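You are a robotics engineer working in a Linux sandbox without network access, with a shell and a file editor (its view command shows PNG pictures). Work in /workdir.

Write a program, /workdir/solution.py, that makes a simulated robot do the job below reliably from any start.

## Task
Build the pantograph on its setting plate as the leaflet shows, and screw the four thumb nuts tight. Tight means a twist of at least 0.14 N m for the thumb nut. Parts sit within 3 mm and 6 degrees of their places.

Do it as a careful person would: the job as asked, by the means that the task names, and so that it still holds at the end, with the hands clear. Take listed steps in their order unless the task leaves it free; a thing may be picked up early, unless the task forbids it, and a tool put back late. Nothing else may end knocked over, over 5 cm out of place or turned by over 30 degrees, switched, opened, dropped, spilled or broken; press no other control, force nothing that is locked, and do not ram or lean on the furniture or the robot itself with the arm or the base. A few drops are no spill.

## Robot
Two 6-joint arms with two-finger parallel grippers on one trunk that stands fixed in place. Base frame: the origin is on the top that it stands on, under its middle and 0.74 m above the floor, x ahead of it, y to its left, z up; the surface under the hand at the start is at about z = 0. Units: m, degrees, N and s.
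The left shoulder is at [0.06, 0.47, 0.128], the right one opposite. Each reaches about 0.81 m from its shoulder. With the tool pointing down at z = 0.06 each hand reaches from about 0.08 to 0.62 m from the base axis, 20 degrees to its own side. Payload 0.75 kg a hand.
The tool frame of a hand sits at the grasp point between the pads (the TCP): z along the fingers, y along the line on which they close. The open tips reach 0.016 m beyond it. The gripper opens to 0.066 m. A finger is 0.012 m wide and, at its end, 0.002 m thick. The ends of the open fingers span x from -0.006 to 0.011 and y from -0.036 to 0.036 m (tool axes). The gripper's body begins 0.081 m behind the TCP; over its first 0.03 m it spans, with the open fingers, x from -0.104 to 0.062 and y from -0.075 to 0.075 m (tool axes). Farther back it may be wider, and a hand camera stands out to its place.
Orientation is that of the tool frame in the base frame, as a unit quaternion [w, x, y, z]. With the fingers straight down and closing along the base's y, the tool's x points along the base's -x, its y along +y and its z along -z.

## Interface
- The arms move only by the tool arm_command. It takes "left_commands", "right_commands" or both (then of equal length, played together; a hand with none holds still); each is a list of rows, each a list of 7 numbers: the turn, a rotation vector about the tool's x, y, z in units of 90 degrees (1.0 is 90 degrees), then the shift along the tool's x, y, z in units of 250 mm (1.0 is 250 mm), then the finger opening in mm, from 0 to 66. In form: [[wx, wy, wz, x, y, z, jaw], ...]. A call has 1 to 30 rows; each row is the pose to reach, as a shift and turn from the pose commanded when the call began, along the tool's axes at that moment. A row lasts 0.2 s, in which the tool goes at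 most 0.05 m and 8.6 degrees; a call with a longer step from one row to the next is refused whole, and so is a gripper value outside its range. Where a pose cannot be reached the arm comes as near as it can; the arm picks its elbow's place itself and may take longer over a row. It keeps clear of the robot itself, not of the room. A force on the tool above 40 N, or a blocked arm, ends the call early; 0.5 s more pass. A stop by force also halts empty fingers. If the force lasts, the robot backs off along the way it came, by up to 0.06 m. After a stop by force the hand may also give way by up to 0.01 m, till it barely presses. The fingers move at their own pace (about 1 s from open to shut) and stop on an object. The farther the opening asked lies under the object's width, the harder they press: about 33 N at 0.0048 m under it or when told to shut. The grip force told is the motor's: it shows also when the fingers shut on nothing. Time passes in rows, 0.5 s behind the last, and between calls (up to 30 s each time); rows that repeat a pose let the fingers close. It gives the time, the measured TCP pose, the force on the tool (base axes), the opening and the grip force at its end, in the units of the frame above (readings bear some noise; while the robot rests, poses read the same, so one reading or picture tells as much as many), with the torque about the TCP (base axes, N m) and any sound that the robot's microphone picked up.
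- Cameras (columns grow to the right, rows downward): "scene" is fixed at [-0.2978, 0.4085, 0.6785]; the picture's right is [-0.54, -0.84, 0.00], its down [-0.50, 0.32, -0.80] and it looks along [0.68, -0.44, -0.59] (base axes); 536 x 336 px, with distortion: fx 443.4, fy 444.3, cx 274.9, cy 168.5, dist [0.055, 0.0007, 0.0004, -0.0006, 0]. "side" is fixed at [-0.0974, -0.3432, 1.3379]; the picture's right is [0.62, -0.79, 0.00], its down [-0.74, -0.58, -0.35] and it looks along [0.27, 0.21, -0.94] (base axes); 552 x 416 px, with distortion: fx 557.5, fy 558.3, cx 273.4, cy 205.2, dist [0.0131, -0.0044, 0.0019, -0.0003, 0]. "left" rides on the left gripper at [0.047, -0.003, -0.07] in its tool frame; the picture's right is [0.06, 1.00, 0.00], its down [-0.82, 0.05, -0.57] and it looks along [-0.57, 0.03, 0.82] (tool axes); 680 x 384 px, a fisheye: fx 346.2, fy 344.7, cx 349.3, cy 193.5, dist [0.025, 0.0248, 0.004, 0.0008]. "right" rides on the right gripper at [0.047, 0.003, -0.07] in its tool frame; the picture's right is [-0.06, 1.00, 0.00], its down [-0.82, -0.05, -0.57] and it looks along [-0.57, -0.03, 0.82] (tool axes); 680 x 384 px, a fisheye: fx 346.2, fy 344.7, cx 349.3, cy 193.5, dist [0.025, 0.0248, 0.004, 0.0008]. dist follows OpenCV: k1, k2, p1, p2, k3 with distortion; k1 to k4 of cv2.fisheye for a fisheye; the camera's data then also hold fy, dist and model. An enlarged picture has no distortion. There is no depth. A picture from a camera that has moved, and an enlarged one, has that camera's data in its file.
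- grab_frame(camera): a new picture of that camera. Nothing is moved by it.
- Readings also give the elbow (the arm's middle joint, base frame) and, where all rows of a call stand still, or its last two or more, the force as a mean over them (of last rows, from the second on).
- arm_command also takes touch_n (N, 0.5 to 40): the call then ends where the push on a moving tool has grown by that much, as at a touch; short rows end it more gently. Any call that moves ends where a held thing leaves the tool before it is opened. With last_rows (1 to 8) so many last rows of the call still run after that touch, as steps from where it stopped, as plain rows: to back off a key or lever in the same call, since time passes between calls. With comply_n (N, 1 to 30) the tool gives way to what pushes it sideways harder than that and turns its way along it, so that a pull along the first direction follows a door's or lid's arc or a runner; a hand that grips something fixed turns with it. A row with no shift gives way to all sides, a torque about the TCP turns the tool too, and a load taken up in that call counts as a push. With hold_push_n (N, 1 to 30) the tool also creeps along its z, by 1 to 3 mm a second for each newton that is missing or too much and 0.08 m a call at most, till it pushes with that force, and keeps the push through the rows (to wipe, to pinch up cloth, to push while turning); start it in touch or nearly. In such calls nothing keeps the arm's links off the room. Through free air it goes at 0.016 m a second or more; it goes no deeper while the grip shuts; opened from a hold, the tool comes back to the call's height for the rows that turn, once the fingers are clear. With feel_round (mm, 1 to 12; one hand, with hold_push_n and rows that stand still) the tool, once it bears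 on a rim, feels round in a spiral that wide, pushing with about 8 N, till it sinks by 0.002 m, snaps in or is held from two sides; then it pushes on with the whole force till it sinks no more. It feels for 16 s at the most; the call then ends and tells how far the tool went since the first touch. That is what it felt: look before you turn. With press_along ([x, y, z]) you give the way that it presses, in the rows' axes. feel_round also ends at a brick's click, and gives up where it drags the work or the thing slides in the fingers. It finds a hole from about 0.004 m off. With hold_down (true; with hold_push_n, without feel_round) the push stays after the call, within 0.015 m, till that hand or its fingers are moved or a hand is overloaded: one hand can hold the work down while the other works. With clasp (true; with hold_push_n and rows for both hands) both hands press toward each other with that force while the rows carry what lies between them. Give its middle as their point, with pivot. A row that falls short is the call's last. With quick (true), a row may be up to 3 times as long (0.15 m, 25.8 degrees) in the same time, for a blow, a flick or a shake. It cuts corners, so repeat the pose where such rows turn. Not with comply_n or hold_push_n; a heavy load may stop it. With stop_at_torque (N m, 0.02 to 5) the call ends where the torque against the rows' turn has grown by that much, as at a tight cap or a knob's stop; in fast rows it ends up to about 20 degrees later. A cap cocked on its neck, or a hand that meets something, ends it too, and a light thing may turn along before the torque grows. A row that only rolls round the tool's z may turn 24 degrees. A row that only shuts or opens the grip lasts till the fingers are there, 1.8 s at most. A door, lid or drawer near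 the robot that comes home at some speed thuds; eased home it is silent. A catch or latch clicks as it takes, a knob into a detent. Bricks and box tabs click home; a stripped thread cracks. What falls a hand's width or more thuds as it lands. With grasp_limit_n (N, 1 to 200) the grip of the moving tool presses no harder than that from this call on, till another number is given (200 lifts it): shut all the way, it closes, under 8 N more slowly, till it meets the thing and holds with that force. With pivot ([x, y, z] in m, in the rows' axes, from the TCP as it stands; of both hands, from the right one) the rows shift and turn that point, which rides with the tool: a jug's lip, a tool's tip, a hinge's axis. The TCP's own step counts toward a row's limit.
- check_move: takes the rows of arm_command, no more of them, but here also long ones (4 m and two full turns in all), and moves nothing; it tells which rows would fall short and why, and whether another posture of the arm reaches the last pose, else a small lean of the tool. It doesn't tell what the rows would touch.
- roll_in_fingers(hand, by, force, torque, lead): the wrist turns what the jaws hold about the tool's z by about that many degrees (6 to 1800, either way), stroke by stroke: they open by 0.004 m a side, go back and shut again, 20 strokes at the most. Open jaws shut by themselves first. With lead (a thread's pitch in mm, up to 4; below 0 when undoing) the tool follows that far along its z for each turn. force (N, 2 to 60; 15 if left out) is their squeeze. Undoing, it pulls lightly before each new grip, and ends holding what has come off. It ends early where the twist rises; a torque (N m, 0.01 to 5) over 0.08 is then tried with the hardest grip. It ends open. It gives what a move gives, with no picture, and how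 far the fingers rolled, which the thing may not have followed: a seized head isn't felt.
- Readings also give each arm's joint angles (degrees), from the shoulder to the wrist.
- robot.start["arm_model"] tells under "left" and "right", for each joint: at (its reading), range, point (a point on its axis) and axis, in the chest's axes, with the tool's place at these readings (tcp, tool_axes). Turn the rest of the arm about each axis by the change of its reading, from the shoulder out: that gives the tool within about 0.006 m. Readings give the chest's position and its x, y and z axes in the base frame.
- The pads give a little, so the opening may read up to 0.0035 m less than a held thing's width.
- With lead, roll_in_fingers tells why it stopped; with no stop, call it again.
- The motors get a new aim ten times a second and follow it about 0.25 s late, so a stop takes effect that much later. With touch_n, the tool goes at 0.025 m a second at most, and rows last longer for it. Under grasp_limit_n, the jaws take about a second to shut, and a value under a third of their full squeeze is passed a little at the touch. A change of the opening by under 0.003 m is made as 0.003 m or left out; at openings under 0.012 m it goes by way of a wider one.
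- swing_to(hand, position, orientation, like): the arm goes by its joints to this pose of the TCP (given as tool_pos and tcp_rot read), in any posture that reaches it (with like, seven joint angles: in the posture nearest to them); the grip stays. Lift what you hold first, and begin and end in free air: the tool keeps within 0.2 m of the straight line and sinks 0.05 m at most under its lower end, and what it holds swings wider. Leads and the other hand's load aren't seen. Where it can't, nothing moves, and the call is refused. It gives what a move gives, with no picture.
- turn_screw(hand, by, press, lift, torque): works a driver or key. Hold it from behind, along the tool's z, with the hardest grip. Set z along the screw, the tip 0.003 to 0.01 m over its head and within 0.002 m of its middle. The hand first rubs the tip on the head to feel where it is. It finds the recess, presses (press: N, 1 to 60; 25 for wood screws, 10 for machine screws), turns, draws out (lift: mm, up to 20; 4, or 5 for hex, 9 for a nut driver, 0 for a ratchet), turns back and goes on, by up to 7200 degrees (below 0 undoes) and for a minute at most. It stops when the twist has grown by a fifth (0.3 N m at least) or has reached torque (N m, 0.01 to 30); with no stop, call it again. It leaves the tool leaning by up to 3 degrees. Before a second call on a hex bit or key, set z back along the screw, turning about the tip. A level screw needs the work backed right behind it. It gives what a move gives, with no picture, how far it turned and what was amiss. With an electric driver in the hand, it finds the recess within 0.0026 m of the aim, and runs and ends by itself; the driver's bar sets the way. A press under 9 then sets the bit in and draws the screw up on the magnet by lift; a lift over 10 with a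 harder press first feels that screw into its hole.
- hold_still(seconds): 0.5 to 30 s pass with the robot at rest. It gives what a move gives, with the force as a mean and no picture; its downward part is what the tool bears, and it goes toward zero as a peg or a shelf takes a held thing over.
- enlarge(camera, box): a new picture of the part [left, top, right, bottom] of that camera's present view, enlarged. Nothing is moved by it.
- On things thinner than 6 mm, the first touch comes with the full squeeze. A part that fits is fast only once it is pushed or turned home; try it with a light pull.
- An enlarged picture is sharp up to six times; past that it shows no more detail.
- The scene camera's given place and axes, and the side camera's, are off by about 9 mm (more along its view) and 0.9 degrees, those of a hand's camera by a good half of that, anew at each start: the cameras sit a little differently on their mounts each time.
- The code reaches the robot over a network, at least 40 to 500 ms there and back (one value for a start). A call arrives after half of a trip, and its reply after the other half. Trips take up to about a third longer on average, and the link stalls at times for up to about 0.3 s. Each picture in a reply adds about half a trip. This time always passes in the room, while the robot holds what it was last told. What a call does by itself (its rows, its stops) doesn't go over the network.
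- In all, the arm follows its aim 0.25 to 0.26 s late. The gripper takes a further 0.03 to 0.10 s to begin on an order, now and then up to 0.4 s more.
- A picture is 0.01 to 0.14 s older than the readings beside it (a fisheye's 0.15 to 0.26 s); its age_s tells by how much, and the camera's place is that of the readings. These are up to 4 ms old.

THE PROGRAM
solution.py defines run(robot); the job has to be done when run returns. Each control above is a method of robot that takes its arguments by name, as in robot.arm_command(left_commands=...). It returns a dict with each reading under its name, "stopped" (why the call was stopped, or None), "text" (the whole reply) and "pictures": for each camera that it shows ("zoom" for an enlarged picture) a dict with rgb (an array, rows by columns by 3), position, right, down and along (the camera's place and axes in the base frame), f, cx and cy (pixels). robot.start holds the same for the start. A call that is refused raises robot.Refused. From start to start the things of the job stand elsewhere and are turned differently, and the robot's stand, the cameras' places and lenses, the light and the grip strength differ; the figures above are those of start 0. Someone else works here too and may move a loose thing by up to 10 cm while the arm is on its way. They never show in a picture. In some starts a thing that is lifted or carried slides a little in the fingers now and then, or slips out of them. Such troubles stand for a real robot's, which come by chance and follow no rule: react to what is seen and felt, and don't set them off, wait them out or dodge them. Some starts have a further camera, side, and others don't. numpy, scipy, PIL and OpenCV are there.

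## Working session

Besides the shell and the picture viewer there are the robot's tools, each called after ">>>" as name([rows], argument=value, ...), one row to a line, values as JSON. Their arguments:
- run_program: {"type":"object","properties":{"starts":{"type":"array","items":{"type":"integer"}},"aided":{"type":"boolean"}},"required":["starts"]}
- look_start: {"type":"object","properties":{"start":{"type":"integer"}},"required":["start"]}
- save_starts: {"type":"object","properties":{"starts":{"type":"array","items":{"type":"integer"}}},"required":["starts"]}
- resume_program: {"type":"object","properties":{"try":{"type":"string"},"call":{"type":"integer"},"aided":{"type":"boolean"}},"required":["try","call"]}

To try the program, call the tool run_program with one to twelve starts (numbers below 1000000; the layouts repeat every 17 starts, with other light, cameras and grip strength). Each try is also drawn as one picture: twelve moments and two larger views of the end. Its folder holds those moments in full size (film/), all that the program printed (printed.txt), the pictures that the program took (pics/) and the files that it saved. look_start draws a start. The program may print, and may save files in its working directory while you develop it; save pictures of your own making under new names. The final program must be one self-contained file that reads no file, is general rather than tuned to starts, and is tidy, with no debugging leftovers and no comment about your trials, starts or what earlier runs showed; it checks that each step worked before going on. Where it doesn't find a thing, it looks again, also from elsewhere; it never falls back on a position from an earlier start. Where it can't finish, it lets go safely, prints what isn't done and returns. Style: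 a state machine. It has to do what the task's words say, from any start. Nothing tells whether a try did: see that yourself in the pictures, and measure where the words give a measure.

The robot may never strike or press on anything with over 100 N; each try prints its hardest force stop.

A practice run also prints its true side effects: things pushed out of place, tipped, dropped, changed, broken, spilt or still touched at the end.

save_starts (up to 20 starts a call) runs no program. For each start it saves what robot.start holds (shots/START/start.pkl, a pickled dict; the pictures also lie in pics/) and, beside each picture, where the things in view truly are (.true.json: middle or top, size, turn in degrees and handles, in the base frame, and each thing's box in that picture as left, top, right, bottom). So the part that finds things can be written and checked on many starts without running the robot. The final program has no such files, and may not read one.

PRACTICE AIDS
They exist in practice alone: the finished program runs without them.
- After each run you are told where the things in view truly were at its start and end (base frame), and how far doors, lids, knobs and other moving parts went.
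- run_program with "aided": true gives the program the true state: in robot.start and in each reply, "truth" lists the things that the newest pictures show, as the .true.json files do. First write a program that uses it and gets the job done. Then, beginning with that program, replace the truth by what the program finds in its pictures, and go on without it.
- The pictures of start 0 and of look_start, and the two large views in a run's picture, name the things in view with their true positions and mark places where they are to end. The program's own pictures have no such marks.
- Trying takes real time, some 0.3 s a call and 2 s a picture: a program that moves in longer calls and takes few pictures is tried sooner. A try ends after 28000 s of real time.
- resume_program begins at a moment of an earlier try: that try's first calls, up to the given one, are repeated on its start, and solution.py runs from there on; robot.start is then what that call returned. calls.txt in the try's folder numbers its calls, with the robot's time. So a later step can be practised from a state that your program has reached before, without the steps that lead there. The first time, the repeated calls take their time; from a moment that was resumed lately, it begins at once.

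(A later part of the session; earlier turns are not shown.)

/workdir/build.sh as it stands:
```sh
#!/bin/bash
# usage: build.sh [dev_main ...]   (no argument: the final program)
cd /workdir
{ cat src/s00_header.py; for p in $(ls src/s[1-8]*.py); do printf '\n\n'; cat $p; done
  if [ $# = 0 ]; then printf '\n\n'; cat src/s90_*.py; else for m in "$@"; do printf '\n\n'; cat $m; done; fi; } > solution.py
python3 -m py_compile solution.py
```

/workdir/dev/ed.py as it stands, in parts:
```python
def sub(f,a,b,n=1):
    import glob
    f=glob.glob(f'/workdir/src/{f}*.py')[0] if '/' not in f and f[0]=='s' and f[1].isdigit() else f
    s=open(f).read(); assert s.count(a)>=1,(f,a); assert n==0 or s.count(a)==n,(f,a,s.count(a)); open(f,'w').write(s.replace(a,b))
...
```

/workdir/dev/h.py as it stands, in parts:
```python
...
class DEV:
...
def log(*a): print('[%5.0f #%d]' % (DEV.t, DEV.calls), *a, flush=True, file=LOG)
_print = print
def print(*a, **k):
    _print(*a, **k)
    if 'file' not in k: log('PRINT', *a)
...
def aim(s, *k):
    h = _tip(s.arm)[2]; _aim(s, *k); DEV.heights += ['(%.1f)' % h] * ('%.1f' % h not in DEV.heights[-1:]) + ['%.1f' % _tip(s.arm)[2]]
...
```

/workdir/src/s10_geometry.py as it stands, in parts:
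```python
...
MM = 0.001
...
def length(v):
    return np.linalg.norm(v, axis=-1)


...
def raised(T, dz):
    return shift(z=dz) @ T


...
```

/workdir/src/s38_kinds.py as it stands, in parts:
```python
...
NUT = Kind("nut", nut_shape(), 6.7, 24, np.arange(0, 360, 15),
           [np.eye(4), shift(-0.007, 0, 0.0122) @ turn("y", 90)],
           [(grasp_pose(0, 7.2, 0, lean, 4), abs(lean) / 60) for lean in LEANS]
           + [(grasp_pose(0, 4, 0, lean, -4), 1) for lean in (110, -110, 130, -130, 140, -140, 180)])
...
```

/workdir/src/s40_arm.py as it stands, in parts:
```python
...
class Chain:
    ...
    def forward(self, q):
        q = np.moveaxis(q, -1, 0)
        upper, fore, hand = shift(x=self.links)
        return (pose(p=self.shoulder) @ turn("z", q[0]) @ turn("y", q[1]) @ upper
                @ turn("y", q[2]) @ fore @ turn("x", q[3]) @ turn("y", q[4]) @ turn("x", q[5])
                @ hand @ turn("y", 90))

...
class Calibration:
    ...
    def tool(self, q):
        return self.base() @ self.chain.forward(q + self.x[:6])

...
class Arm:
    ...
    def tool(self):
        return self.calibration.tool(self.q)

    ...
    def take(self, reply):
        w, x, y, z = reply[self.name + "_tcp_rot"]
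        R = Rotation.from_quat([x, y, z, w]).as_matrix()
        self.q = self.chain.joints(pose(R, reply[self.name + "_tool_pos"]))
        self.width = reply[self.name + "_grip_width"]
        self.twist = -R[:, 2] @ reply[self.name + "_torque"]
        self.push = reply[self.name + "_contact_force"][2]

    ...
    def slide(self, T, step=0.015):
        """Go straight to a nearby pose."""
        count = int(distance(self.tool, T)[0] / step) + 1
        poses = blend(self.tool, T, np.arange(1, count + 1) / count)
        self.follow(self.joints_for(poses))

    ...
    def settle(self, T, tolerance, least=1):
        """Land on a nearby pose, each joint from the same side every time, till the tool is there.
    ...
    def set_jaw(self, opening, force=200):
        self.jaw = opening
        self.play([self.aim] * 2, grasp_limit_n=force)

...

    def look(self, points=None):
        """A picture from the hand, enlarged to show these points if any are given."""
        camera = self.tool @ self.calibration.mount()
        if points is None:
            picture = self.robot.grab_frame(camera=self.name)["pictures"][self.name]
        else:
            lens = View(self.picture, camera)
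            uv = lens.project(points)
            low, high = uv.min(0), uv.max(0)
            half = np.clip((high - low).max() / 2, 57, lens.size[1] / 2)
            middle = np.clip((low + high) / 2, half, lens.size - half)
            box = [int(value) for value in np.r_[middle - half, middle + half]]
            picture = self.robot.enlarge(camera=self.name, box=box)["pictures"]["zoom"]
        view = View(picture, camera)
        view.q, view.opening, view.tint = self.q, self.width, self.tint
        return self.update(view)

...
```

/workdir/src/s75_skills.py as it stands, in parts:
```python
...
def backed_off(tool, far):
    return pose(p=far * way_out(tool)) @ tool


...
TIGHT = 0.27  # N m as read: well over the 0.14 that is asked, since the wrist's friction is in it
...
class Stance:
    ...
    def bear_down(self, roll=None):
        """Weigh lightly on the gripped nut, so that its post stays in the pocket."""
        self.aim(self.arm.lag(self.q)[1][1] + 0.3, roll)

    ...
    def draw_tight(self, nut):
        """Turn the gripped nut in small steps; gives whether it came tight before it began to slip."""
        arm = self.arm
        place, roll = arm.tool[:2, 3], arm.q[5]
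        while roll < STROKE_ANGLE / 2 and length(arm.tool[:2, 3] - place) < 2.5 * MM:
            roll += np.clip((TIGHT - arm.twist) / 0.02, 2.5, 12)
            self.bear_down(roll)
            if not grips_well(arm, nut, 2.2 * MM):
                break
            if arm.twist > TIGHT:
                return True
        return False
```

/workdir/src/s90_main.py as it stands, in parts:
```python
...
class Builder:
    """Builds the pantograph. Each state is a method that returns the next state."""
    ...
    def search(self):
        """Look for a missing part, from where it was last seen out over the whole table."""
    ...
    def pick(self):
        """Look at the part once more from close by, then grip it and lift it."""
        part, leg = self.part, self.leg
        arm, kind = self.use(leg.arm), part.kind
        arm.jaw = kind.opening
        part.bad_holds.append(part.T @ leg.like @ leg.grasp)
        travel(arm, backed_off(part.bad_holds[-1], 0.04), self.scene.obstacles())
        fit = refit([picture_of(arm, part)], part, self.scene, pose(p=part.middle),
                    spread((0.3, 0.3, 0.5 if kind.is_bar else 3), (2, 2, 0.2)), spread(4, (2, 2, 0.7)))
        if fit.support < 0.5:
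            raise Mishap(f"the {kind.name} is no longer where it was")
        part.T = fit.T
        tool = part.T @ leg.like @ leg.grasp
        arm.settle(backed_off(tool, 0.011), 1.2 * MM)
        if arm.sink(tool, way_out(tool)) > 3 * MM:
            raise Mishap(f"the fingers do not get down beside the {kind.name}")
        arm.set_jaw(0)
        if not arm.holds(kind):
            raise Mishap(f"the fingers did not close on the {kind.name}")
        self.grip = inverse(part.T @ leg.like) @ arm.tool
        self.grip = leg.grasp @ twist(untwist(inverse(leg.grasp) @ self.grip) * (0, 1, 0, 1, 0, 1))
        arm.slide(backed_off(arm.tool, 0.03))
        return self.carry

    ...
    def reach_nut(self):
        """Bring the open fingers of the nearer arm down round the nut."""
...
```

View /workdir/undo.png

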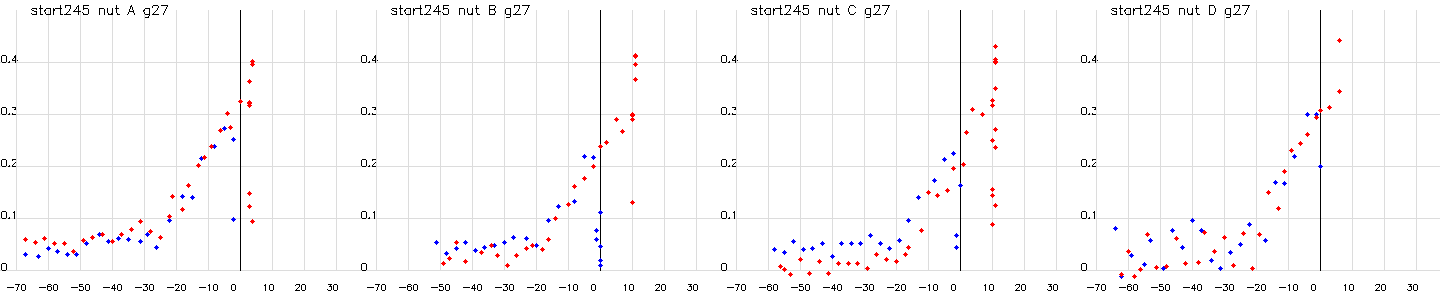

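```bash
cd /workdir; cat src/s38_kinds.py; cat dev/ed.py; grep -ho "grip_force: [0-9.]*\| g [0-9.]*" -r runs/0[2-4]*/log.txt | sort | uniq -c | sort -k3 -n | tail -8; for f in runs/04[67]_start*/log.txt; do echo -n "$f "; grep -o " g [0-9.]*" $f | sort -k2 -n | tail -1; done
```

```text
def grasp_pose(x, z, yaw, lean, rise):
    """Tool pose in a part's frame with the ends of the pads at (x, 0, z); higher if it leans."""
    z += rise * abs(np.sin(np.radians(2 * lean)))
    return hand_down((x * MM, 0, z * MM), yaw, lean) @ shift(z=-11 * MM)


class Kind:
    """A sort of part: its shape, the turns that leave it alike, how it rests and how it is held."""

    def __init__(self, name, shape, middle, width, likes, rests, grips):
        self.name, self.shape = name, shape
        self.middle, self.width = np.array([0, 0, middle * MM]), width * MM
        self.likes, self.rests = turn("z", np.array(likes, float)), np.array(rests)
        self.opening = self.width + 12 * MM
        self.grasps = np.array([grasp for grasp, _ in grips])
        self.grasp_costs = np.array([cost for _, cost in grips])
        self.points = shape.hull()
        self.radius = length(self.points - self.middle).max()
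        self.is_bar = self.radius > 0.05


LEANS = (0, 5, -5, 10, -10, 20, -20, 30, -30, 40, -40, 50, -50, 60, -60, 75, -75, 90, -90)
POST = Kind("post", post_shape(), 10, 22, (0, 90, 180, 270),
            [np.eye(4), shift(-0.01, 0, 0.011) @ turn("y", 90)],
            [(grasp_pose(0, 13, 0, lean, 2.5), abs(lean) / 60) for lean in LEANS]
            + [(grasp_pose(0, 8, 0, lean, 0), 1.5) for lean in (105, -105, 120, -120, 140, -140)])
NUT = Kind("nut", nut_shape(), 6.7, 24, np.arange(0, 360, 15),
           [np.eye(4), shift(-0.007, 0, 0.0122) @ turn("y", 90)],
           [(grasp_pose(0, 7.2, 0, lean, 4), abs(lean) / 60) for lean in LEANS]
           + [(grasp_pose(0, 4, 0, lean, -4), 1) for lean in (110, -110, 130, -130, 140, -140, 180)])


def bar_kind(name, half, holes, pencil, places, rest):
    holds = [(4, lean, abs(lean) / 30) for lean in (0, 5, -5, 10, -10, 18, -18, 26, -26)]
    holds += [(6.2, lean, 0.5 + abs(lean) / 30) for lean in (0, 8, -8)]
    grips = [(grasp_pose(x, z, yaw, lean, 4), cost + more + 0.3 * (x * np.cos(np.radians(yaw)) > 0))
             for x, cost in places for yaw in (0, 180) for z, lean, more in holds]
    kind = Kind(name, bar_shape(half, holes, pencil), 3.5, 18, (0,) if pencil else (0, 180), [rest], grips)
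    kind.holes = holes
    return kind


LONG_BAR = bar_kind("long bar", 123.3, (-112.5, 0, 112.5), None, [(22, 0)], np.eye(4))
SHORT_BAR = bar_kind("short bar", 67.1, (-56.25, 56.25), None, [(0, 0), (22, 0.5)], np.eye(4))
PENCIL_BAR = bar_kind("pencil bar", 123.3, (-112.5, 0), 112.5, [(26, 0), (-26, 0.6), (58, 0.8)],
                      shift(z=8.1 * MM) @ turn("y", -3.76))
BARS = (LONG_BAR, SHORT_BAR, PENCIL_BAR)
def sub(f,a,b,n=1):
    import glob
    f=glob.glob(f'/workdir/src/{f}*.py')[0] if '/' not in f and f[0]=='s' and f[1].isdigit() else f
    s=open(f).read(); assert s.count(a)>=1,(f,a); assert n==0 or s.count(a)==n,(f,a,s.count(a)); open(f,'w').write(s.replace(a,b))
def between(f,a,b,new):
    import glob
    f=glob.glob(f'/workdir/src/{f}*.py')[0] if '/' not in f else f
    s=open(f).read(); i=s.index(a); j=s.index(b,i+1) if b else len(s); open(f,'w').write(s[:i]+new+s[j:])
      1  g 26.4
      1  g 32.7
      2  g 32.8
      4  g 32.9
      2  g 33.1
      1  g 33.2
      1  g 33.3
      1  g 33.6
runs/046_start221/log.txt  g 18.5
runs/046_start239/log.txt  g 18.3
runs/046_start242/log.txt  g 19.9
runs/046_start243/log.txt  g 19.7
runs/046_start250/log.txt  g 18.4
runs/046_start252/log.txt  g 18.2
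runs/047_start245/log.txt  g 18.0
runs/047_start253/log.txt  g 18.5
runs/047_start265/log.txt  g 20.0
runs/047_start268/log.txt  g 18.6
runs/047_start271/log.txt  g 19.4
runs/047_start88/log.txt  g 19.6
```

```bash
cd /workdir && python3 - <<'E'
import sys; sys.path.insert(0,'dev')
from ed import *
sub('s40','''    def look(self, points=None):''','''    def steady_twist(self):
        """The twist on the resting wrist, as a mean of several readings."""
        readings = []
        for _ in range(4):
            self.take(self.robot.hold_still(seconds=0.5))
            readings.append(self.twist)
        return np.mean(readings)

    def look(self, points=None):''')
sub('s75','if arm.twist > TIGHT:','if arm.twist > TIGHT and arm.steady_twist() > TIGHT:')
sub('s90','''        arm.settle(backed_off(tool, 0.011), 1.2 * MM)
''','''        on_its_side = abs(part.T[2, 2]) < 0.7  # then more of it stands above the grip
        arm.settle(backed_off(tool, 0.019 if on_its_side else 0.011), 1.2 * MM)
''')
E
cat > dev/further.py <<'E'
def test(b):
    for job in [j for j in b.jobs if j.kind is NUT and j.done][::-1]:
        b.job, b.part = job, job.part
        b.reach_nut()
        arm, st = b.arm, b.stance
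        def angle():
            b.robot.grab_frame(camera=arm.name)
            p = arm.chain.forward(arm.q)[:2, 3]
            near = lambda n: min([t for t in DEV.truth if t['name'] == n], key=lambda t: length(np.array(t['centre'][:2]) - p))
            return near('joint post')['yaw'] - near('thumb nut')['yaw']
        a0 = angle(); arm.set_jaw(0, 200); st.bear_down()
        roll, place, peak, g = arm.q[5], arm.tool[:2, 3], 0, DEV.last[arm.name + '_grip_force']
        for k in range(26):
            roll += 3; st.bear_down(roll)
            if arm.twist > .27: peak = max(peak, arm.steady_twist())
            if peak > 0.37 or length(arm.tool[:2, 3] - place) > 3 * MM: break
        st.aim(); arm.set_jaw(NUT.opening)
        _print(job.name, 'grip %.0f peak %.2f went %.0f deg further' % (g, peak, (angle() - a0 + 180) % 360 - 180))
        arm.slide(raised(arm.tool, 0.035))
_retire = Builder.retire
def retire(b):
    if not hasattr(DEV, 'tested'): DEV.tested = 1; test(b)
    _retire(b)
Builder.retire = retire
DEV.pics = False
E
./build.sh src/s90_main.py dev/h.py dev/further.py
```

```text
(no output)
```

>>> run_program(starts=[12981,245,8547,11870,4103,6325], aided=true)

```text
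start 12981: the program ran to its end; ended at 1788 s after 1248 calls; force stops 0; side effects: none; picture: runs/060_start12981/film.png
truly, at the start (base frame, m): long bar middle [0.373, 0.336, 0.035], turned -5.0 degrees; short bar middle [0.365, 0.241, 0.035], turned -5.0 degrees; pencil bar middle [0.434, 0.275, 0.041], turned -5.0 degrees; short bar middle [0.378, 0.384, 0.035], turned -5.0 degrees; joint post middle [0.249, -0.425, 0.011], turned 10.0 degrees; joint post middle [0.252, -0.188, 0.028], turned -133.0 degrees; joint post middle [0.428, -0.402, 0.028], turned 95.0 degrees; joint post middle [0.453, -0.356, 0.028], turned -25.0 degrees; thumb nut middle [0.133, -0.3, 0.006], turned 21.0 degrees; thumb nut middle [0.217, -0.289, 0.015], turned 75.0 degrees; thumb nut middle [0.171, -0.142, 0.01], turned -63.0 degrees; thumb nut middle [0.183, -0.2, 0.015], turned 153.0 degrees; setting plate middle [0.343, 0.007, 0.026], turned -95.0 degrees; pantograph board middle [0.343, 0.007, 0.016], turned -95.0 degrees; pantograph leaflet middle [0.61, -0.005, 0.133], turned -94.0 degrees
truly, at the end (base frame, m): long bar middle [0.35, 0.083, 0.035], turned -47.0 degrees; short bar middle [0.298, -0.026, 0.034], turned -48.0 degrees; pencil bar middle [0.335, -0.067, 0.05], turned -143.0 degrees; short bar middle [0.304, 0.049, 0.041], turned -143.0 degrees; joint post middle [0.26, 0.016, 0.034], turned -97.0 degrees; joint post middle [0.425, 0.0, 0.034], turned -96.0 degrees; joint post middle [0.35, 0.083, 0.034], turned 172.0 degrees; joint post middle [0.335, -0.067, 0.034], turned -5.0 degrees; thumb nut middle [0.35, 0.083, 0.051], turned 106.0 degrees; thumb nut middle [0.335, -0.067, 0.051], turned 75.0 degrees; thumb nut middle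 [0.26, 0.016, 0.051], turned -133.0 degrees; thumb nut middle [0.425, 0.0, 0.051], turned 148.0 degrees
nut A grip 24 peak 0.38 went 7 deg further
nut D grip 24 peak 0.41 went 3 deg further
nut B grip 24 peak 0.44 went 3 deg further
nut C grip 24 peak 0.35 went 7 deg further
The pantograph is built and its nuts are tight.

start 245: the program ran to its end; ended at 1899 s after 1152 calls; force stops 0; side effects: none; picture: runs/060_start245/film.png
truly, at the start (base frame, m): long bar middle [0.33, 0.373, 0.035], turned 1.0 degrees; short bar middle [0.332, 0.278, 0.035], turned 1.0 degrees; pencil bar middle [0.319, 0.325, 0.043], turned 1.0 degrees; short bar middle [0.329, 0.421, 0.035], turned 1.0 degrees; joint post middle [0.196, -0.191, 0.028], turned -174.0 degrees; joint post middle [0.327, -0.332, 0.028], turned 170.0 degrees; joint post middle [0.478, -0.335, 0.028], turned 16.0 degrees; joint post middle [0.349, -0.188, 0.028], turned -154.0 degrees; thumb nut middle [0.25, -0.333, 0.015], turned 105.0 degrees; thumb nut middle [0.138, -0.23, 0.006], turned -76.0 degrees; thumb nut middle [0.369, -0.34, 0.015], turned -126.0 degrees; thumb nut middle [0.408, -0.158, 0.015], turned -178.0 degrees; setting plate middle [0.336, 0.043, 0.026], turned -89.0 degrees; pantograph board middle [0.336, 0.043, 0.016], turned -89.0 degrees; pantograph leaflet middle [0.611, 0.07, 0.133], turned -87.0 degrees
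truly, at the end (base frame, m): long bar middle [0.335, 0.118, 0.035], turned -41.0 degrees; short bar middle [0.295, 0.005, 0.034], turned -41.0 degrees; pencil bar middle [0.337, -0.032, 0.05], turned -137.0 degrees; short bar middle [0.293, 0.081, 0.041], turned -137.0 degrees; joint post middle [0.335, 0.118, 0.034], turned -1.0 degrees; joint post middle [0.337, -0.031, 0.034], turned 179.0 degrees; joint post middle [0.253, 0.042, 0.034], turned 89.0 degrees; joint post middle [0.419, 0.045, 0.034], turned -91.0 degrees; thumb nut middle [0.419, 0.045, 0.051], turned 81.0 degrees; thumb nut middle [0.337, -0.031, 0.051], turned -86.0 degrees; thumb nut middle [0.253, 0.042, 0.051], turned -85.0 degrees; thumb nut middle [0.335, 0.118, 0.051], turned -167.0 degrees
nut A grip 28 peak 0.39 went 8 deg further
nut D grip 27 peak 0.41 went 5 deg further
nut B grip 27 peak 0.46 went 5 deg further
nut C grip 27 peak 0.41 went 8 deg further
The pantograph is built and its nuts are tight.

start 8547: the program ran to its end; ended at 1661 s after 1125 calls; force stops 0; side effects: none; picture: runs/060_start8547/film.png
truly, at the start (base frame, m): long bar middle [0.365, 0.305, 0.035], turned -3.0 degrees; short bar middle [0.361, 0.21, 0.035], turned -3.0 degrees; pencil bar middle [0.313, 0.26, 0.043], turned -7.0 degrees; short bar middle [0.368, 0.353, 0.035], turned -3.0 degrees; joint post middle [0.176, -0.193, 0.024], turned 39.0 degrees; joint post middle [0.514, -0.367, 0.011], turned -67.0 degrees; joint post middle [0.384, -0.237, 0.028], turned -73.0 degrees; joint post middle [0.458, -0.419, 0.028], turned 70.0 degrees; thumb nut middle [0.257, -0.274, 0.015], turned -169.0 degrees; thumb nut middle [0.186, -0.283, 0.015], turned 115.0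 degrees; thumb nut middle [0.314, -0.258, 0.015], turned -57.0 degrees; thumb nut middle [0.366, -0.447, 0.011], turned -7.0 degrees; setting plate middle [0.348, -0.024, 0.026], turned -93.0 degrees; pantograph board middle [0.348, -0.024, 0.016], turned -93.0 degrees; pantograph leaflet middle [0.622, -0.075, 0.133], turned -91.0 degrees
truly, at the end (base frame, m): long bar middle [0.352, 0.052, 0.035], turned -45.0 degrees; short bar middle [0.304, -0.059, 0.034], turned -45.0 degrees; pencil bar middle [0.344, -0.099, 0.05], turned -141.0 degrees; short bar middle [0.308, 0.017, 0.041], turned -141.0 degrees; joint post middle [0.352, 0.052, 0.034], turned 87.0 degrees; joint post middle [0.265, -0.019, 0.034], turned -93.0 degrees; joint post middle [0.431, -0.027, 0.034], turned -3.0 degrees; joint post middle [0.344, -0.098, 0.034], turned 85.0 degrees; thumb nut middle [0.431, -0.027, 0.051], turned -151.0 degrees; thumb nut middle [0.344, -0.098, 0.051], turned 118.0 degrees; thumb nut middle [0.352, 0.052, 0.051], turned -36.0 degrees; thumb nut middle [0.265, -0.019, 0.051], turned 38.0 degrees
retire: the left arm stopped: stopped (left hand): the held thing left the tool; the commanded pose is now the measured one
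The pantograph is built and its nuts are tight.

start 11870: the program ran to its end; ended at 1847 s after 1258 calls; force stops 0; side effects: none; picture: runs/060_start11870/film.png
truly, at the start (base frame, m): long bar middle [0.345, 0.355, 0.035], turned 0.0 degrees; short bar middle [0.345, 0.26, 0.035], turned 0.0 degrees; pencil bar middle [0.333, 0.307, 0.043], turned 0.0 degrees; short bar middle [0.345, 0.403, 0.035], turned 0.0 degrees; joint post middle [0.483, -0.381, 0.028], turned 151.0 degrees; joint post middle [0.167, -0.167, 0.011], turned 178.0 degrees; joint post middle [0.168, -0.112, 0.011], turned 73.0 degrees; joint post middle [0.293, -0.374, 0.028], turned -71.0 degrees; thumb nut middle [0.19, -0.33, 0.01], turned 129.0 degrees; thumb nut middle [0.19, -0.28, 0.009], turned -120.0 degrees; thumb nut middle [0.483, -0.288, 0.015], turned -22.0 degrees; thumb nut middle [0.398, -0.384, 0.015], turned -176.0 degrees; setting plate middle [0.347, 0.025, 0.026], turned -90.0 degrees; pantograph board middle [0.347, 0.025, 0.016], turned -90.0 degrees; pantograph leaflet middle [0.618, 0.02, 0.133], turned -90.0 degrees
truly, at the end (base frame, m): long bar middle [0.347, 0.1, 0.035], turned -42.0 degrees; short bar middle [0.306, -0.013, 0.034], turned -42.0 degrees; pencil bar middle [0.347, -0.05, 0.05], turned -138.0 degrees; short bar middle [0.305, 0.062, 0.041], turned -137.0 degrees; joint post middle [0.347, 0.1, 0.034], turned -92.0 degrees; joint post middle [0.347, -0.05, 0.034], turned -2.0 degrees; joint post middle [0.263, 0.025, 0.034], turned -92.0 degrees; joint post middle [0.43, 0.025, 0.034], turned -2.0 degrees; thumb nut middle [0.43, 0.025, 0.051], turned 36.0 degrees; thumb nut middle [0.347, -0.05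, 0.051], turned 139.0 degrees; thumb nut middle [0.263, 0.025, 0.051], turned 36.0 degrees; thumb nut middle [0.347, 0.1, 0.051], turned -146.0 degrees
nut A grip 33 peak 0.40 went 4 deg further
nut D grip 33 peak 0.43 went 7 deg further
nut B grip 33 peak 0.46 went 1 deg further
nut C grip 33 peak 0.41 went 5 deg further
The pantograph is built and its nuts are tight.

start 4103: the program ran to its end; ended at 1937 s after 1183 calls; force stops 0; side effects: none; picture: runs/060_start4103/film.png
truly, at the start (base frame, m): long bar middle [0.326, 0.386, 0.035], turned 2.0 degrees; short bar middle [0.33, 0.291, 0.035], turned 2.0 degrees; pencil bar middle [0.316, 0.338, 0.043], turned 2.0 degrees; short bar middle [0.324, 0.434, 0.035], turned 2.0 degrees; joint post middle [0.319, -0.179, 0.028], turned -125.0 degrees; joint post middle [0.331, -0.367, 0.024], turned 149.0 degrees; joint post middle [0.244, -0.33, 0.028], turned -41.0 degrees; joint post middle [0.44, -0.261, 0.028], turned -73.0 degrees; thumb nut middle [0.206, -0.259, 0.015], turned -33.0 degrees; thumb nut middle [0.291, -0.259, 0.015], turned -107.0 degrees; thumb nut middle [0.384, -0.19, 0.015], turned 151.0 degrees; thumb nut middle [0.503, -0.311, 0.015], turned 177.0 degrees; setting plate middle [0.34, 0.057, 0.026], turned -88.0 degrees; pantograph board middle [0.34, 0.057, 0.016], turned -88.0 degrees; pantograph leaflet middle [0.608, 0.047, 0.133], turned -86.0 degrees
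truly, at the end (base frame, m): long bar middle [0.337, 0.132, 0.035], turned -40.0 degrees; short bar middle [0.3, 0.018, 0.034], turned -39.0 degrees; pencil bar middle [0.344, -0.018, 0.05], turned -135.0 degrees; short bar middle [0.297, 0.094, 0.041], turned -135.0 degrees; joint post middle [0.337, 0.132, 0.034], turned 90.0 degrees; joint post middle [0.257, 0.054, 0.034], turned -180.0 degrees; joint post middle [0.343, -0.018, 0.034], turned 0.0 degrees; joint post middle [0.423, 0.061, 0.034], turned 90.0 degrees; thumb nut middle [0.257, 0.054, 0.051], turned -18.0 degrees; thumb nut middle [0.423, 0.061, 0.051], turned -53.0 degrees; thumb nut middle [0.343, -0.018, 0.051], turned 174.0 degrees; thumb nut middle [0.337, 0.132, 0.051], turned -174.0 degrees
  felt [-0.41  5.25 -3.7 ] in 17 s [-11.4, -22.2, 10.3] 
nut A grip 32 peak 0.43 went 0 deg further
nut D grip 32 peak 0.46 went 4 deg further
nut B grip 32 peak 0.42 went 0 deg further
nut C grip 33 peak 0.42 went 6 deg further
The pantograph is built and its nuts are tight.

start 6325: the program ran to its end; ended at 2338 s after 1223 calls; force stops 0; side effects: none; picture: runs/060_start6325/film.png
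truly, at the start (base frame, m): long bar middle [0.371, 0.296, 0.035], turned -4.0 degrees; short bar middle [0.365, 0.201, 0.035], turned -4.0 degrees; pencil bar middle [0.356, 0.249, 0.043], turned -4.0 degrees; short bar middle [0.374, 0.344, 0.035], turned -4.0 degrees; joint post middle [0.332, -0.354, 0.028], turned 119.0 degrees; joint post middle [0.401, -0.478, 0.011], turned 156.0 degrees; joint post middle [0.261, -0.251, 0.028], turned -21.0 degrees; joint post middle [0.38, -0.384, 0.028], turned -125.0 degrees; thumb nut middle [0.17, -0.375, 0.01], turned 27.0 degrees; thumb nut middle [0.19, -0.284, 0.015], turned 45.0 degrees; thumb nut middle [0.469, -0.392, 0.015], turned 122.0 degrees; thumb nut middle [0.448, -0.343, 0.015], turned -59.0 degrees; setting plate middle [0.35, -0.034, 0.026], turned -94.0 degrees; pantograph board middle [0.35, -0.034, 0.016], turned -94.0 degrees; pantograph leaflet middle [0.625, -0.135, 0.133], turned -94.0 degrees
truly, at the end (base frame, m): long bar middle [0.354, 0.041, 0.035], turned -46.0 degrees; short bar middle [0.306, -0.068, 0.034], turned -46.0 degrees; pencil bar middle [0.345, -0.108, 0.05], turned -142.0 degrees; short bar middle [0.311, 0.007, 0.041], turned -141.0 degrees; joint post middle [0.355, 0.041, 0.034], turned 176.0 degrees; joint post middle [0.267, -0.028, 0.034], turned 86.0 degrees; joint post middle [0.432, -0.039, 0.034], turned -4.0 degrees; joint post middle [0.345, -0.108, 0.034], turned -96.0 degrees; thumb nut middle [0.267, -0.028, 0.051], turned 176.0 degrees; thumb nut middle [0.432, -0.039, 0.051], turned 35.0 degrees; thumb nut middle [0.355, 0.041, 0.051], turned 170.0 degrees; thumb nut middle [0.345, -0.108, 0.051], turned -29.0 degrees
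  felt [-0.47 -0.68 -7.92] in 12 s [-0.2, -1.4, 1.2]  it sank and bears again, or is held from two sides; the com
nut A grip 22 peak 0.33 went -1 deg further
nut D grip 22 peak 0.28 went 0 deg further
nut B grip 22 peak 0.30 went 6 deg further
nut C grip 22 peak 0.38 went 7 deg further
The pantograph is built and its nuts are tight.
```

```bash
cd /workdir; python3 - <<'E'
import glob,re
for f in sorted(glob.glob('runs/060_start*/log.txt')):
    name=''
    for l in open(f):
        m=re.search(r'turn_nut (nut \w) (\w)',l)
        if m: name=m.group(1)[-1]+m.group(2)
        if ' draw ' in l:
            p=re.findall(r'(-?\d+):(-?[\d.]+)/',l)
            if p and max(float(b) for a,b in p)>.15: print(f.split('/')[1][9:],name,re.search(r'\[[^#]*\] -> \[.*?\]',l[14:]).group(0),' '.join('%s:%s'%(a,b[1:]) for a,b in p[-9:]))
E
grep -n -B6 -A14 "felt" runs/060_start4103/log.txt | cut -c1-220; grep -n "SOUND" runs/060*/log.txt | head; grep -B8 "PRINT retire" runs/060_start8547/log.txt | cut -c1-200
```

```text
11870 Cr [-0.6  0.2  4.7] -> [-0.3  1.   4.8] 11:.19 15:.23 17:.19 22:.11 30:.08 39:.18 43:.26 45:.31
11870 Bl [-0.5  0.3  6.1] -> [-0.7 -0.3  5.4] 10:.17 15:.22 19:.18 24:.07 33:.11 40:.26 43:.25 45:.26 48:.29
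11870 Dr [-0.2 -0.9  3.2] -> [-2.5  1.1  2.7] 11:.06 22:.06 32:.13 39:.19 43:.18 48:.03 59:.15
11870 Dr [0.9 0.3 5.5] -> [0.7 0.6 5.2] 11:.15 16:.23 19:.24 21:.27 23:.31
11870 Al [ 0.6 -0.8  5.4] -> [-0.5 -0.7  5.3] 56:.21 58:.24 61:.19 66:.13 73:.05 84:.29 86:.26 88:.25 91:.29
12981 Cr [0.4 0.4 5.2] -> [0.2 0.6 5. ] 12:.02 24:.03 35:.08 45:.01 56:.14 62:.19 66:.23 68:.32
12981 Bl [0.2 0.3 5.3] -> [0.9 0.  4.6] 24:.03 35:.07 45:.11 53:.20 56:.25 59:.27 62:.28 64:.31 67:.32
12981 Dr [0.6 0.1 5.8] -> [-0.1  0.5  5.1] 22:.03 34:.09 43:.18 47:.15 53:.21 56:.29 59:.24 61:.25 63:.29
12981 Al [-0.1  1.1  4.1] -> [0.7 0.1 4.4] 58:.06 68:.20 71:.22 74:.20 78:.18 83:.16 88:.02 99:.25 102:.29
245 Cr [0.8 1.  3.9] -> [0.4 0.9 3.7] 11:.04 23:.08 32:.18 37:.13 43:.22 46:.26 48:.34
245 Bl [-0.4 -1.3  6.4] -> [ 0.2 -0.9  5.8] 11:.19 15:.11 23:.04 34:.22 36:.20 39:.24 42:.27 44:.28
245 Dr [0.1 0.5 4.3] -> [0.2 0.4 4.1] 12:.06 22:.05 33:.04 44:.15 49:.23 51:.25 54:.23 56:.26 59:.27
245 Al [ 0.5 -0.1  6.2] -> [ 0.9 -0.   6.2] 31:.08 41:.02 53:.09 61:.12 68:.20 72:.23 74:.23 76:.27 79:.28
4103 Cr [2.  1.9 4.2] -> [1.6 0.4 4.4] 12:.02 24:.02 35:.12 42:.12 49:.17 54:.25 56:.28
4103 Bl [ 0.5 -0.2  5.6] -> [1.8 0.  5.5] 58:.24 60:.25 62:.24 65:.23 68:.17 73:.09 83:.03 93:.29 95:.41
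4103 Dl [ 0.7 -0.4  5.5] -> [ 0.7 -0.5  5.3] 35:.04 46:.15 51:.18 56:.25 58:.20 62:.11 71:0.02 81:.29 83:.31
4103 Al [ 1.1 -1.   5.1] -> [ 0.5 -1.5  5.1] 46:.01 58:.14 64:.20 67:.25 70:.27 72:.25 75:.26 77:.28 79:.34
6325 Cr [0.5 0.1 4.9] -> [0.3 0.6 4.9] 22:.08 32:.05 43:.09 52:.06 62:.17 67:.20 70:.26 72:.24 75:.31
6325 Br [ 0.1 -0.4  4.4] -> [-0.5  0.6  3.8] 11:.07 21:.18 26:.09 35:.14 41:.15 47:.24 49:.26 52:.25 54:.28
6325 Dr [-0.  -0.2  4.9] -> [0.  0.6 4.5] 36:.03 47:.13 54:.14 60:.20 63:.27 66:.25 69:.29 71:.27 73:.37
6325 Al [0.2 0.3 5.6] -> [ 0.6 -0.4  4.6] 11:.05 22:.09 30:.17 35:.17 39:.26 41:.24 44:.26 46:.29 49:.29
8547 Cr [0.3 0.2 4.8] -> [-0.3  0.8  4.6] 11:.06 22:.05 33:.05 43:.05 54:.15 59:.21 62:.22 65:.17 69:.30
8547 Br [0.2 0.2 5.6] -> [-0.2  0.2  5.7] 12:.02 23:.12 30:.16 36:.22 38:.24 40:.31
8547 Dl [0.1 0.2 4.5] -> [1.4 0.2 4.5] 11:.08 21:.03 33:.05 44:.04 55:.07 65:.14 71:.22 73:.22 76:.35
8547 Al [0.2 0.8 4.4] -> [1.8 0.8 4.7] 11:.05 22:.05 33:.02 45:.06 55:.17 59:.18 63:.30
292-[  960 #571] carry nut B right w 22.7
293-[  965 #573] seat nut B right w 22.7
294-[  965 #574]   refit nut sup 0.97 n 66 moved [-0.22  0.14  0.1 ] [ 0.16 -0.36 -0.06]
295-[  965 #575]   plate at seat [ 0.4  -0.12 -0.63] [-0.04  0.   -0.14]
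296-[  971 #579]   settle 0.4,-0.4,1.8 0.5,-0.3,-1.3 j2 31 rot [0.26 0.13 0.05] F [3.6, 3.1, 2.9]
297-[  974 #582]   sink 0.4,-0.5,4.2 1.3,0.7,3.6 2.0,1.6,2.8 j2 32 rot [ 0.54 -0.36 -0.25] F [5.0, 8.7, 10.0]
298:[  991 #583] PRINT   felt [-0.41  5.25 -3.7 ] in 17 s [-11.4, -22.2, 10.3] 
299-[  992 #585]   refit nut sup 1.00 n 64 moved [-0.93  0.09 -2.14] [ 0.58  7.93 -0.26]
300-[  992 #585]   letgo [1.37 5.78 1.75]
301-[  996 #587] verify nut B right w 35.6
302-[  998 #589]   plate at seat [ 0.69  0.48 -0.5 ] [ 0.03 -0.16 -0.02]
303-[ 1004 #592]   plate at seat [ 0.21 -0.19 -0.06] [-0.06  0.01  0.09]
304-[ 1004 #592]   refit nut sup 0.84 n 186 moved [-0.37  0.9   0.53] [0.59 1.49 0.  ]
305-[ 1004 #592] accept nut B right w 65.5
306-[ 1004 #592] reach_nut nut B right w 65.5
307-[ 1019 #597]   refit nut sup 0.78 n 93 moved [-0.28  1.16  0.12] [-0.21  0.09 -0.  ]
308-[ 1024 #601]   settle 0.3,-0.8,2.5 -0.1,0.3,1.0 j2 41 rot [ 0.2  -0.02  0.07] F [1.5, -1.7, 3.2]
309-[ 1029 #606]   sink 0.3,-0.3,12.9 0.1,-0.3,10.5 0.4,-0.3,6.5 0.3,-0.2,3.0 -0.2,-0.1,0.3 j2 43 rot [-0.04 -0.13  0.03] F [1.8, -2.4, 4.2]
310-[ 1030 #607] turn_nut nut B left w 35.8
311-[ 1039 #610]   roll [-0.5 -0.   6.5] -> [ 0.3 -0.6  5.7] by 308  w 22.0 21.8 g 19.1 Mz -0.01 0.03 
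312-[ 1041 #612]   stroke (8.2) 6.7 | (6.5) 6.5 (5.7) 5.5 [-0.9  0.2] lean 0.3 j2 44 screwed 0.68
[ 1593 #1065]   plate at seat [-0.61  0.22 -0.08] [-0.   -0.11  0.04]
[ 1593 #1065]   refit nut sup 0.76 n 186 moved [0.36 0.34 0.23] [ 1.35 -0.5   0.01]
[ 1593 #1065] accept nut A left w 65.6
[ 1593 #1065] choose nut A left w 65.6
[ 1593 #1065] retire nut A left w 65.6
[ 1603 #1069]   refit nut sup 0.75 n 93 moved [-0.7   0.16  0.14] [-0.05 -0.02  0.  ]
[ 1606 #1073]   settle -0.4,-1.1,2.8 0.3,-0.3,0.8 j2 56 rot [ 0.07 -0.2   0.12] F [-1.3, 0.1, 2.3]
[ 1610 #1078]   sink 0.3,-0.0,13.2 0.4,-0.1,9.4 0.4,-0.3,5.9 0.6,-0.4,2.7 0.6,-0.6,-0.3 j2 58 rot [ 0.04 -0.03  0.11] F [1.5, -2.4, 2.9]
[ 1652 #1121] PRINT retire: the left arm stopped: stopped (left hand): the held thing left the tool; the commanded pose is now the measured one
```

```bash
cd /workdir && sed -i 's/\btrials\b/rough/g' src/s50_finding.py && ./build.sh && cp solution.py old/final_v2.py && rm -rf old/src_v2 && cp -r src old/src_v2 && diff old/final_v1.py solution.py; grep -n "\brough\b" solution.py
```

```text
971a972,979
>     def steady_twist(self):
>         """The twist on the resting wrist, as a mean of several readings."""
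>         readings = []
>         for _ in range(4):
>             self.take(self.robot.hold_still(seconds=0.5))
>             readings.append(self.twist)
>         return np.mean(readings)
> 
1230c1238
<     trials = []
---
>     rough = []
1235,1236c1243,1244
<             trials.append(fit_shape(views, kind.shape, best_pose(other, kind.shape, poses, 8), (8, 6, 4), others))
<     fits = [fit_shape(views, kind.shape, fit.T, (4, 3, 3, 3), others) for fit in sorted(trials, key=merit)[-5:]]
---
>             rough.append(fit_shape(views, kind.shape, best_pose(other, kind.shape, poses, 8), (8, 6, 4), others))
>     fits = [fit_shape(views, kind.shape, fit.T, (4, 3, 3, 3), others) for fit in sorted(rough, key=merit)[-5:]]
1733c1741
<             if arm.twist > TIGHT:
---
>             if arm.twist > TIGHT and arm.steady_twist() > TIGHT:
1914c1922,1923
<         arm.settle(backed_off(tool, 0.011), 1.2 * MM)
---
>         on_its_side = abs(part.T[2, 2]) < 0.7  # then more of it stands above the grip
>         arm.settle(backed_off(tool, 0.019 if on_its_side else 0.011), 1.2 * MM)
1029:    doubt is 2 when their place is unknown, 1 when the camera's is still rough, else 0.
1238:    rough = []
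1243:            rough.append(fit_shape(views, kind.shape, best_pose(other, kind.shape, poses, 8), (8, 6, 4), others))
1244:    fits = [fit_shape(views, kind.shape, fit.T, (4, 3, 3, 3), others) for fit in sorted(rough, key=merit)[-5:]]
```

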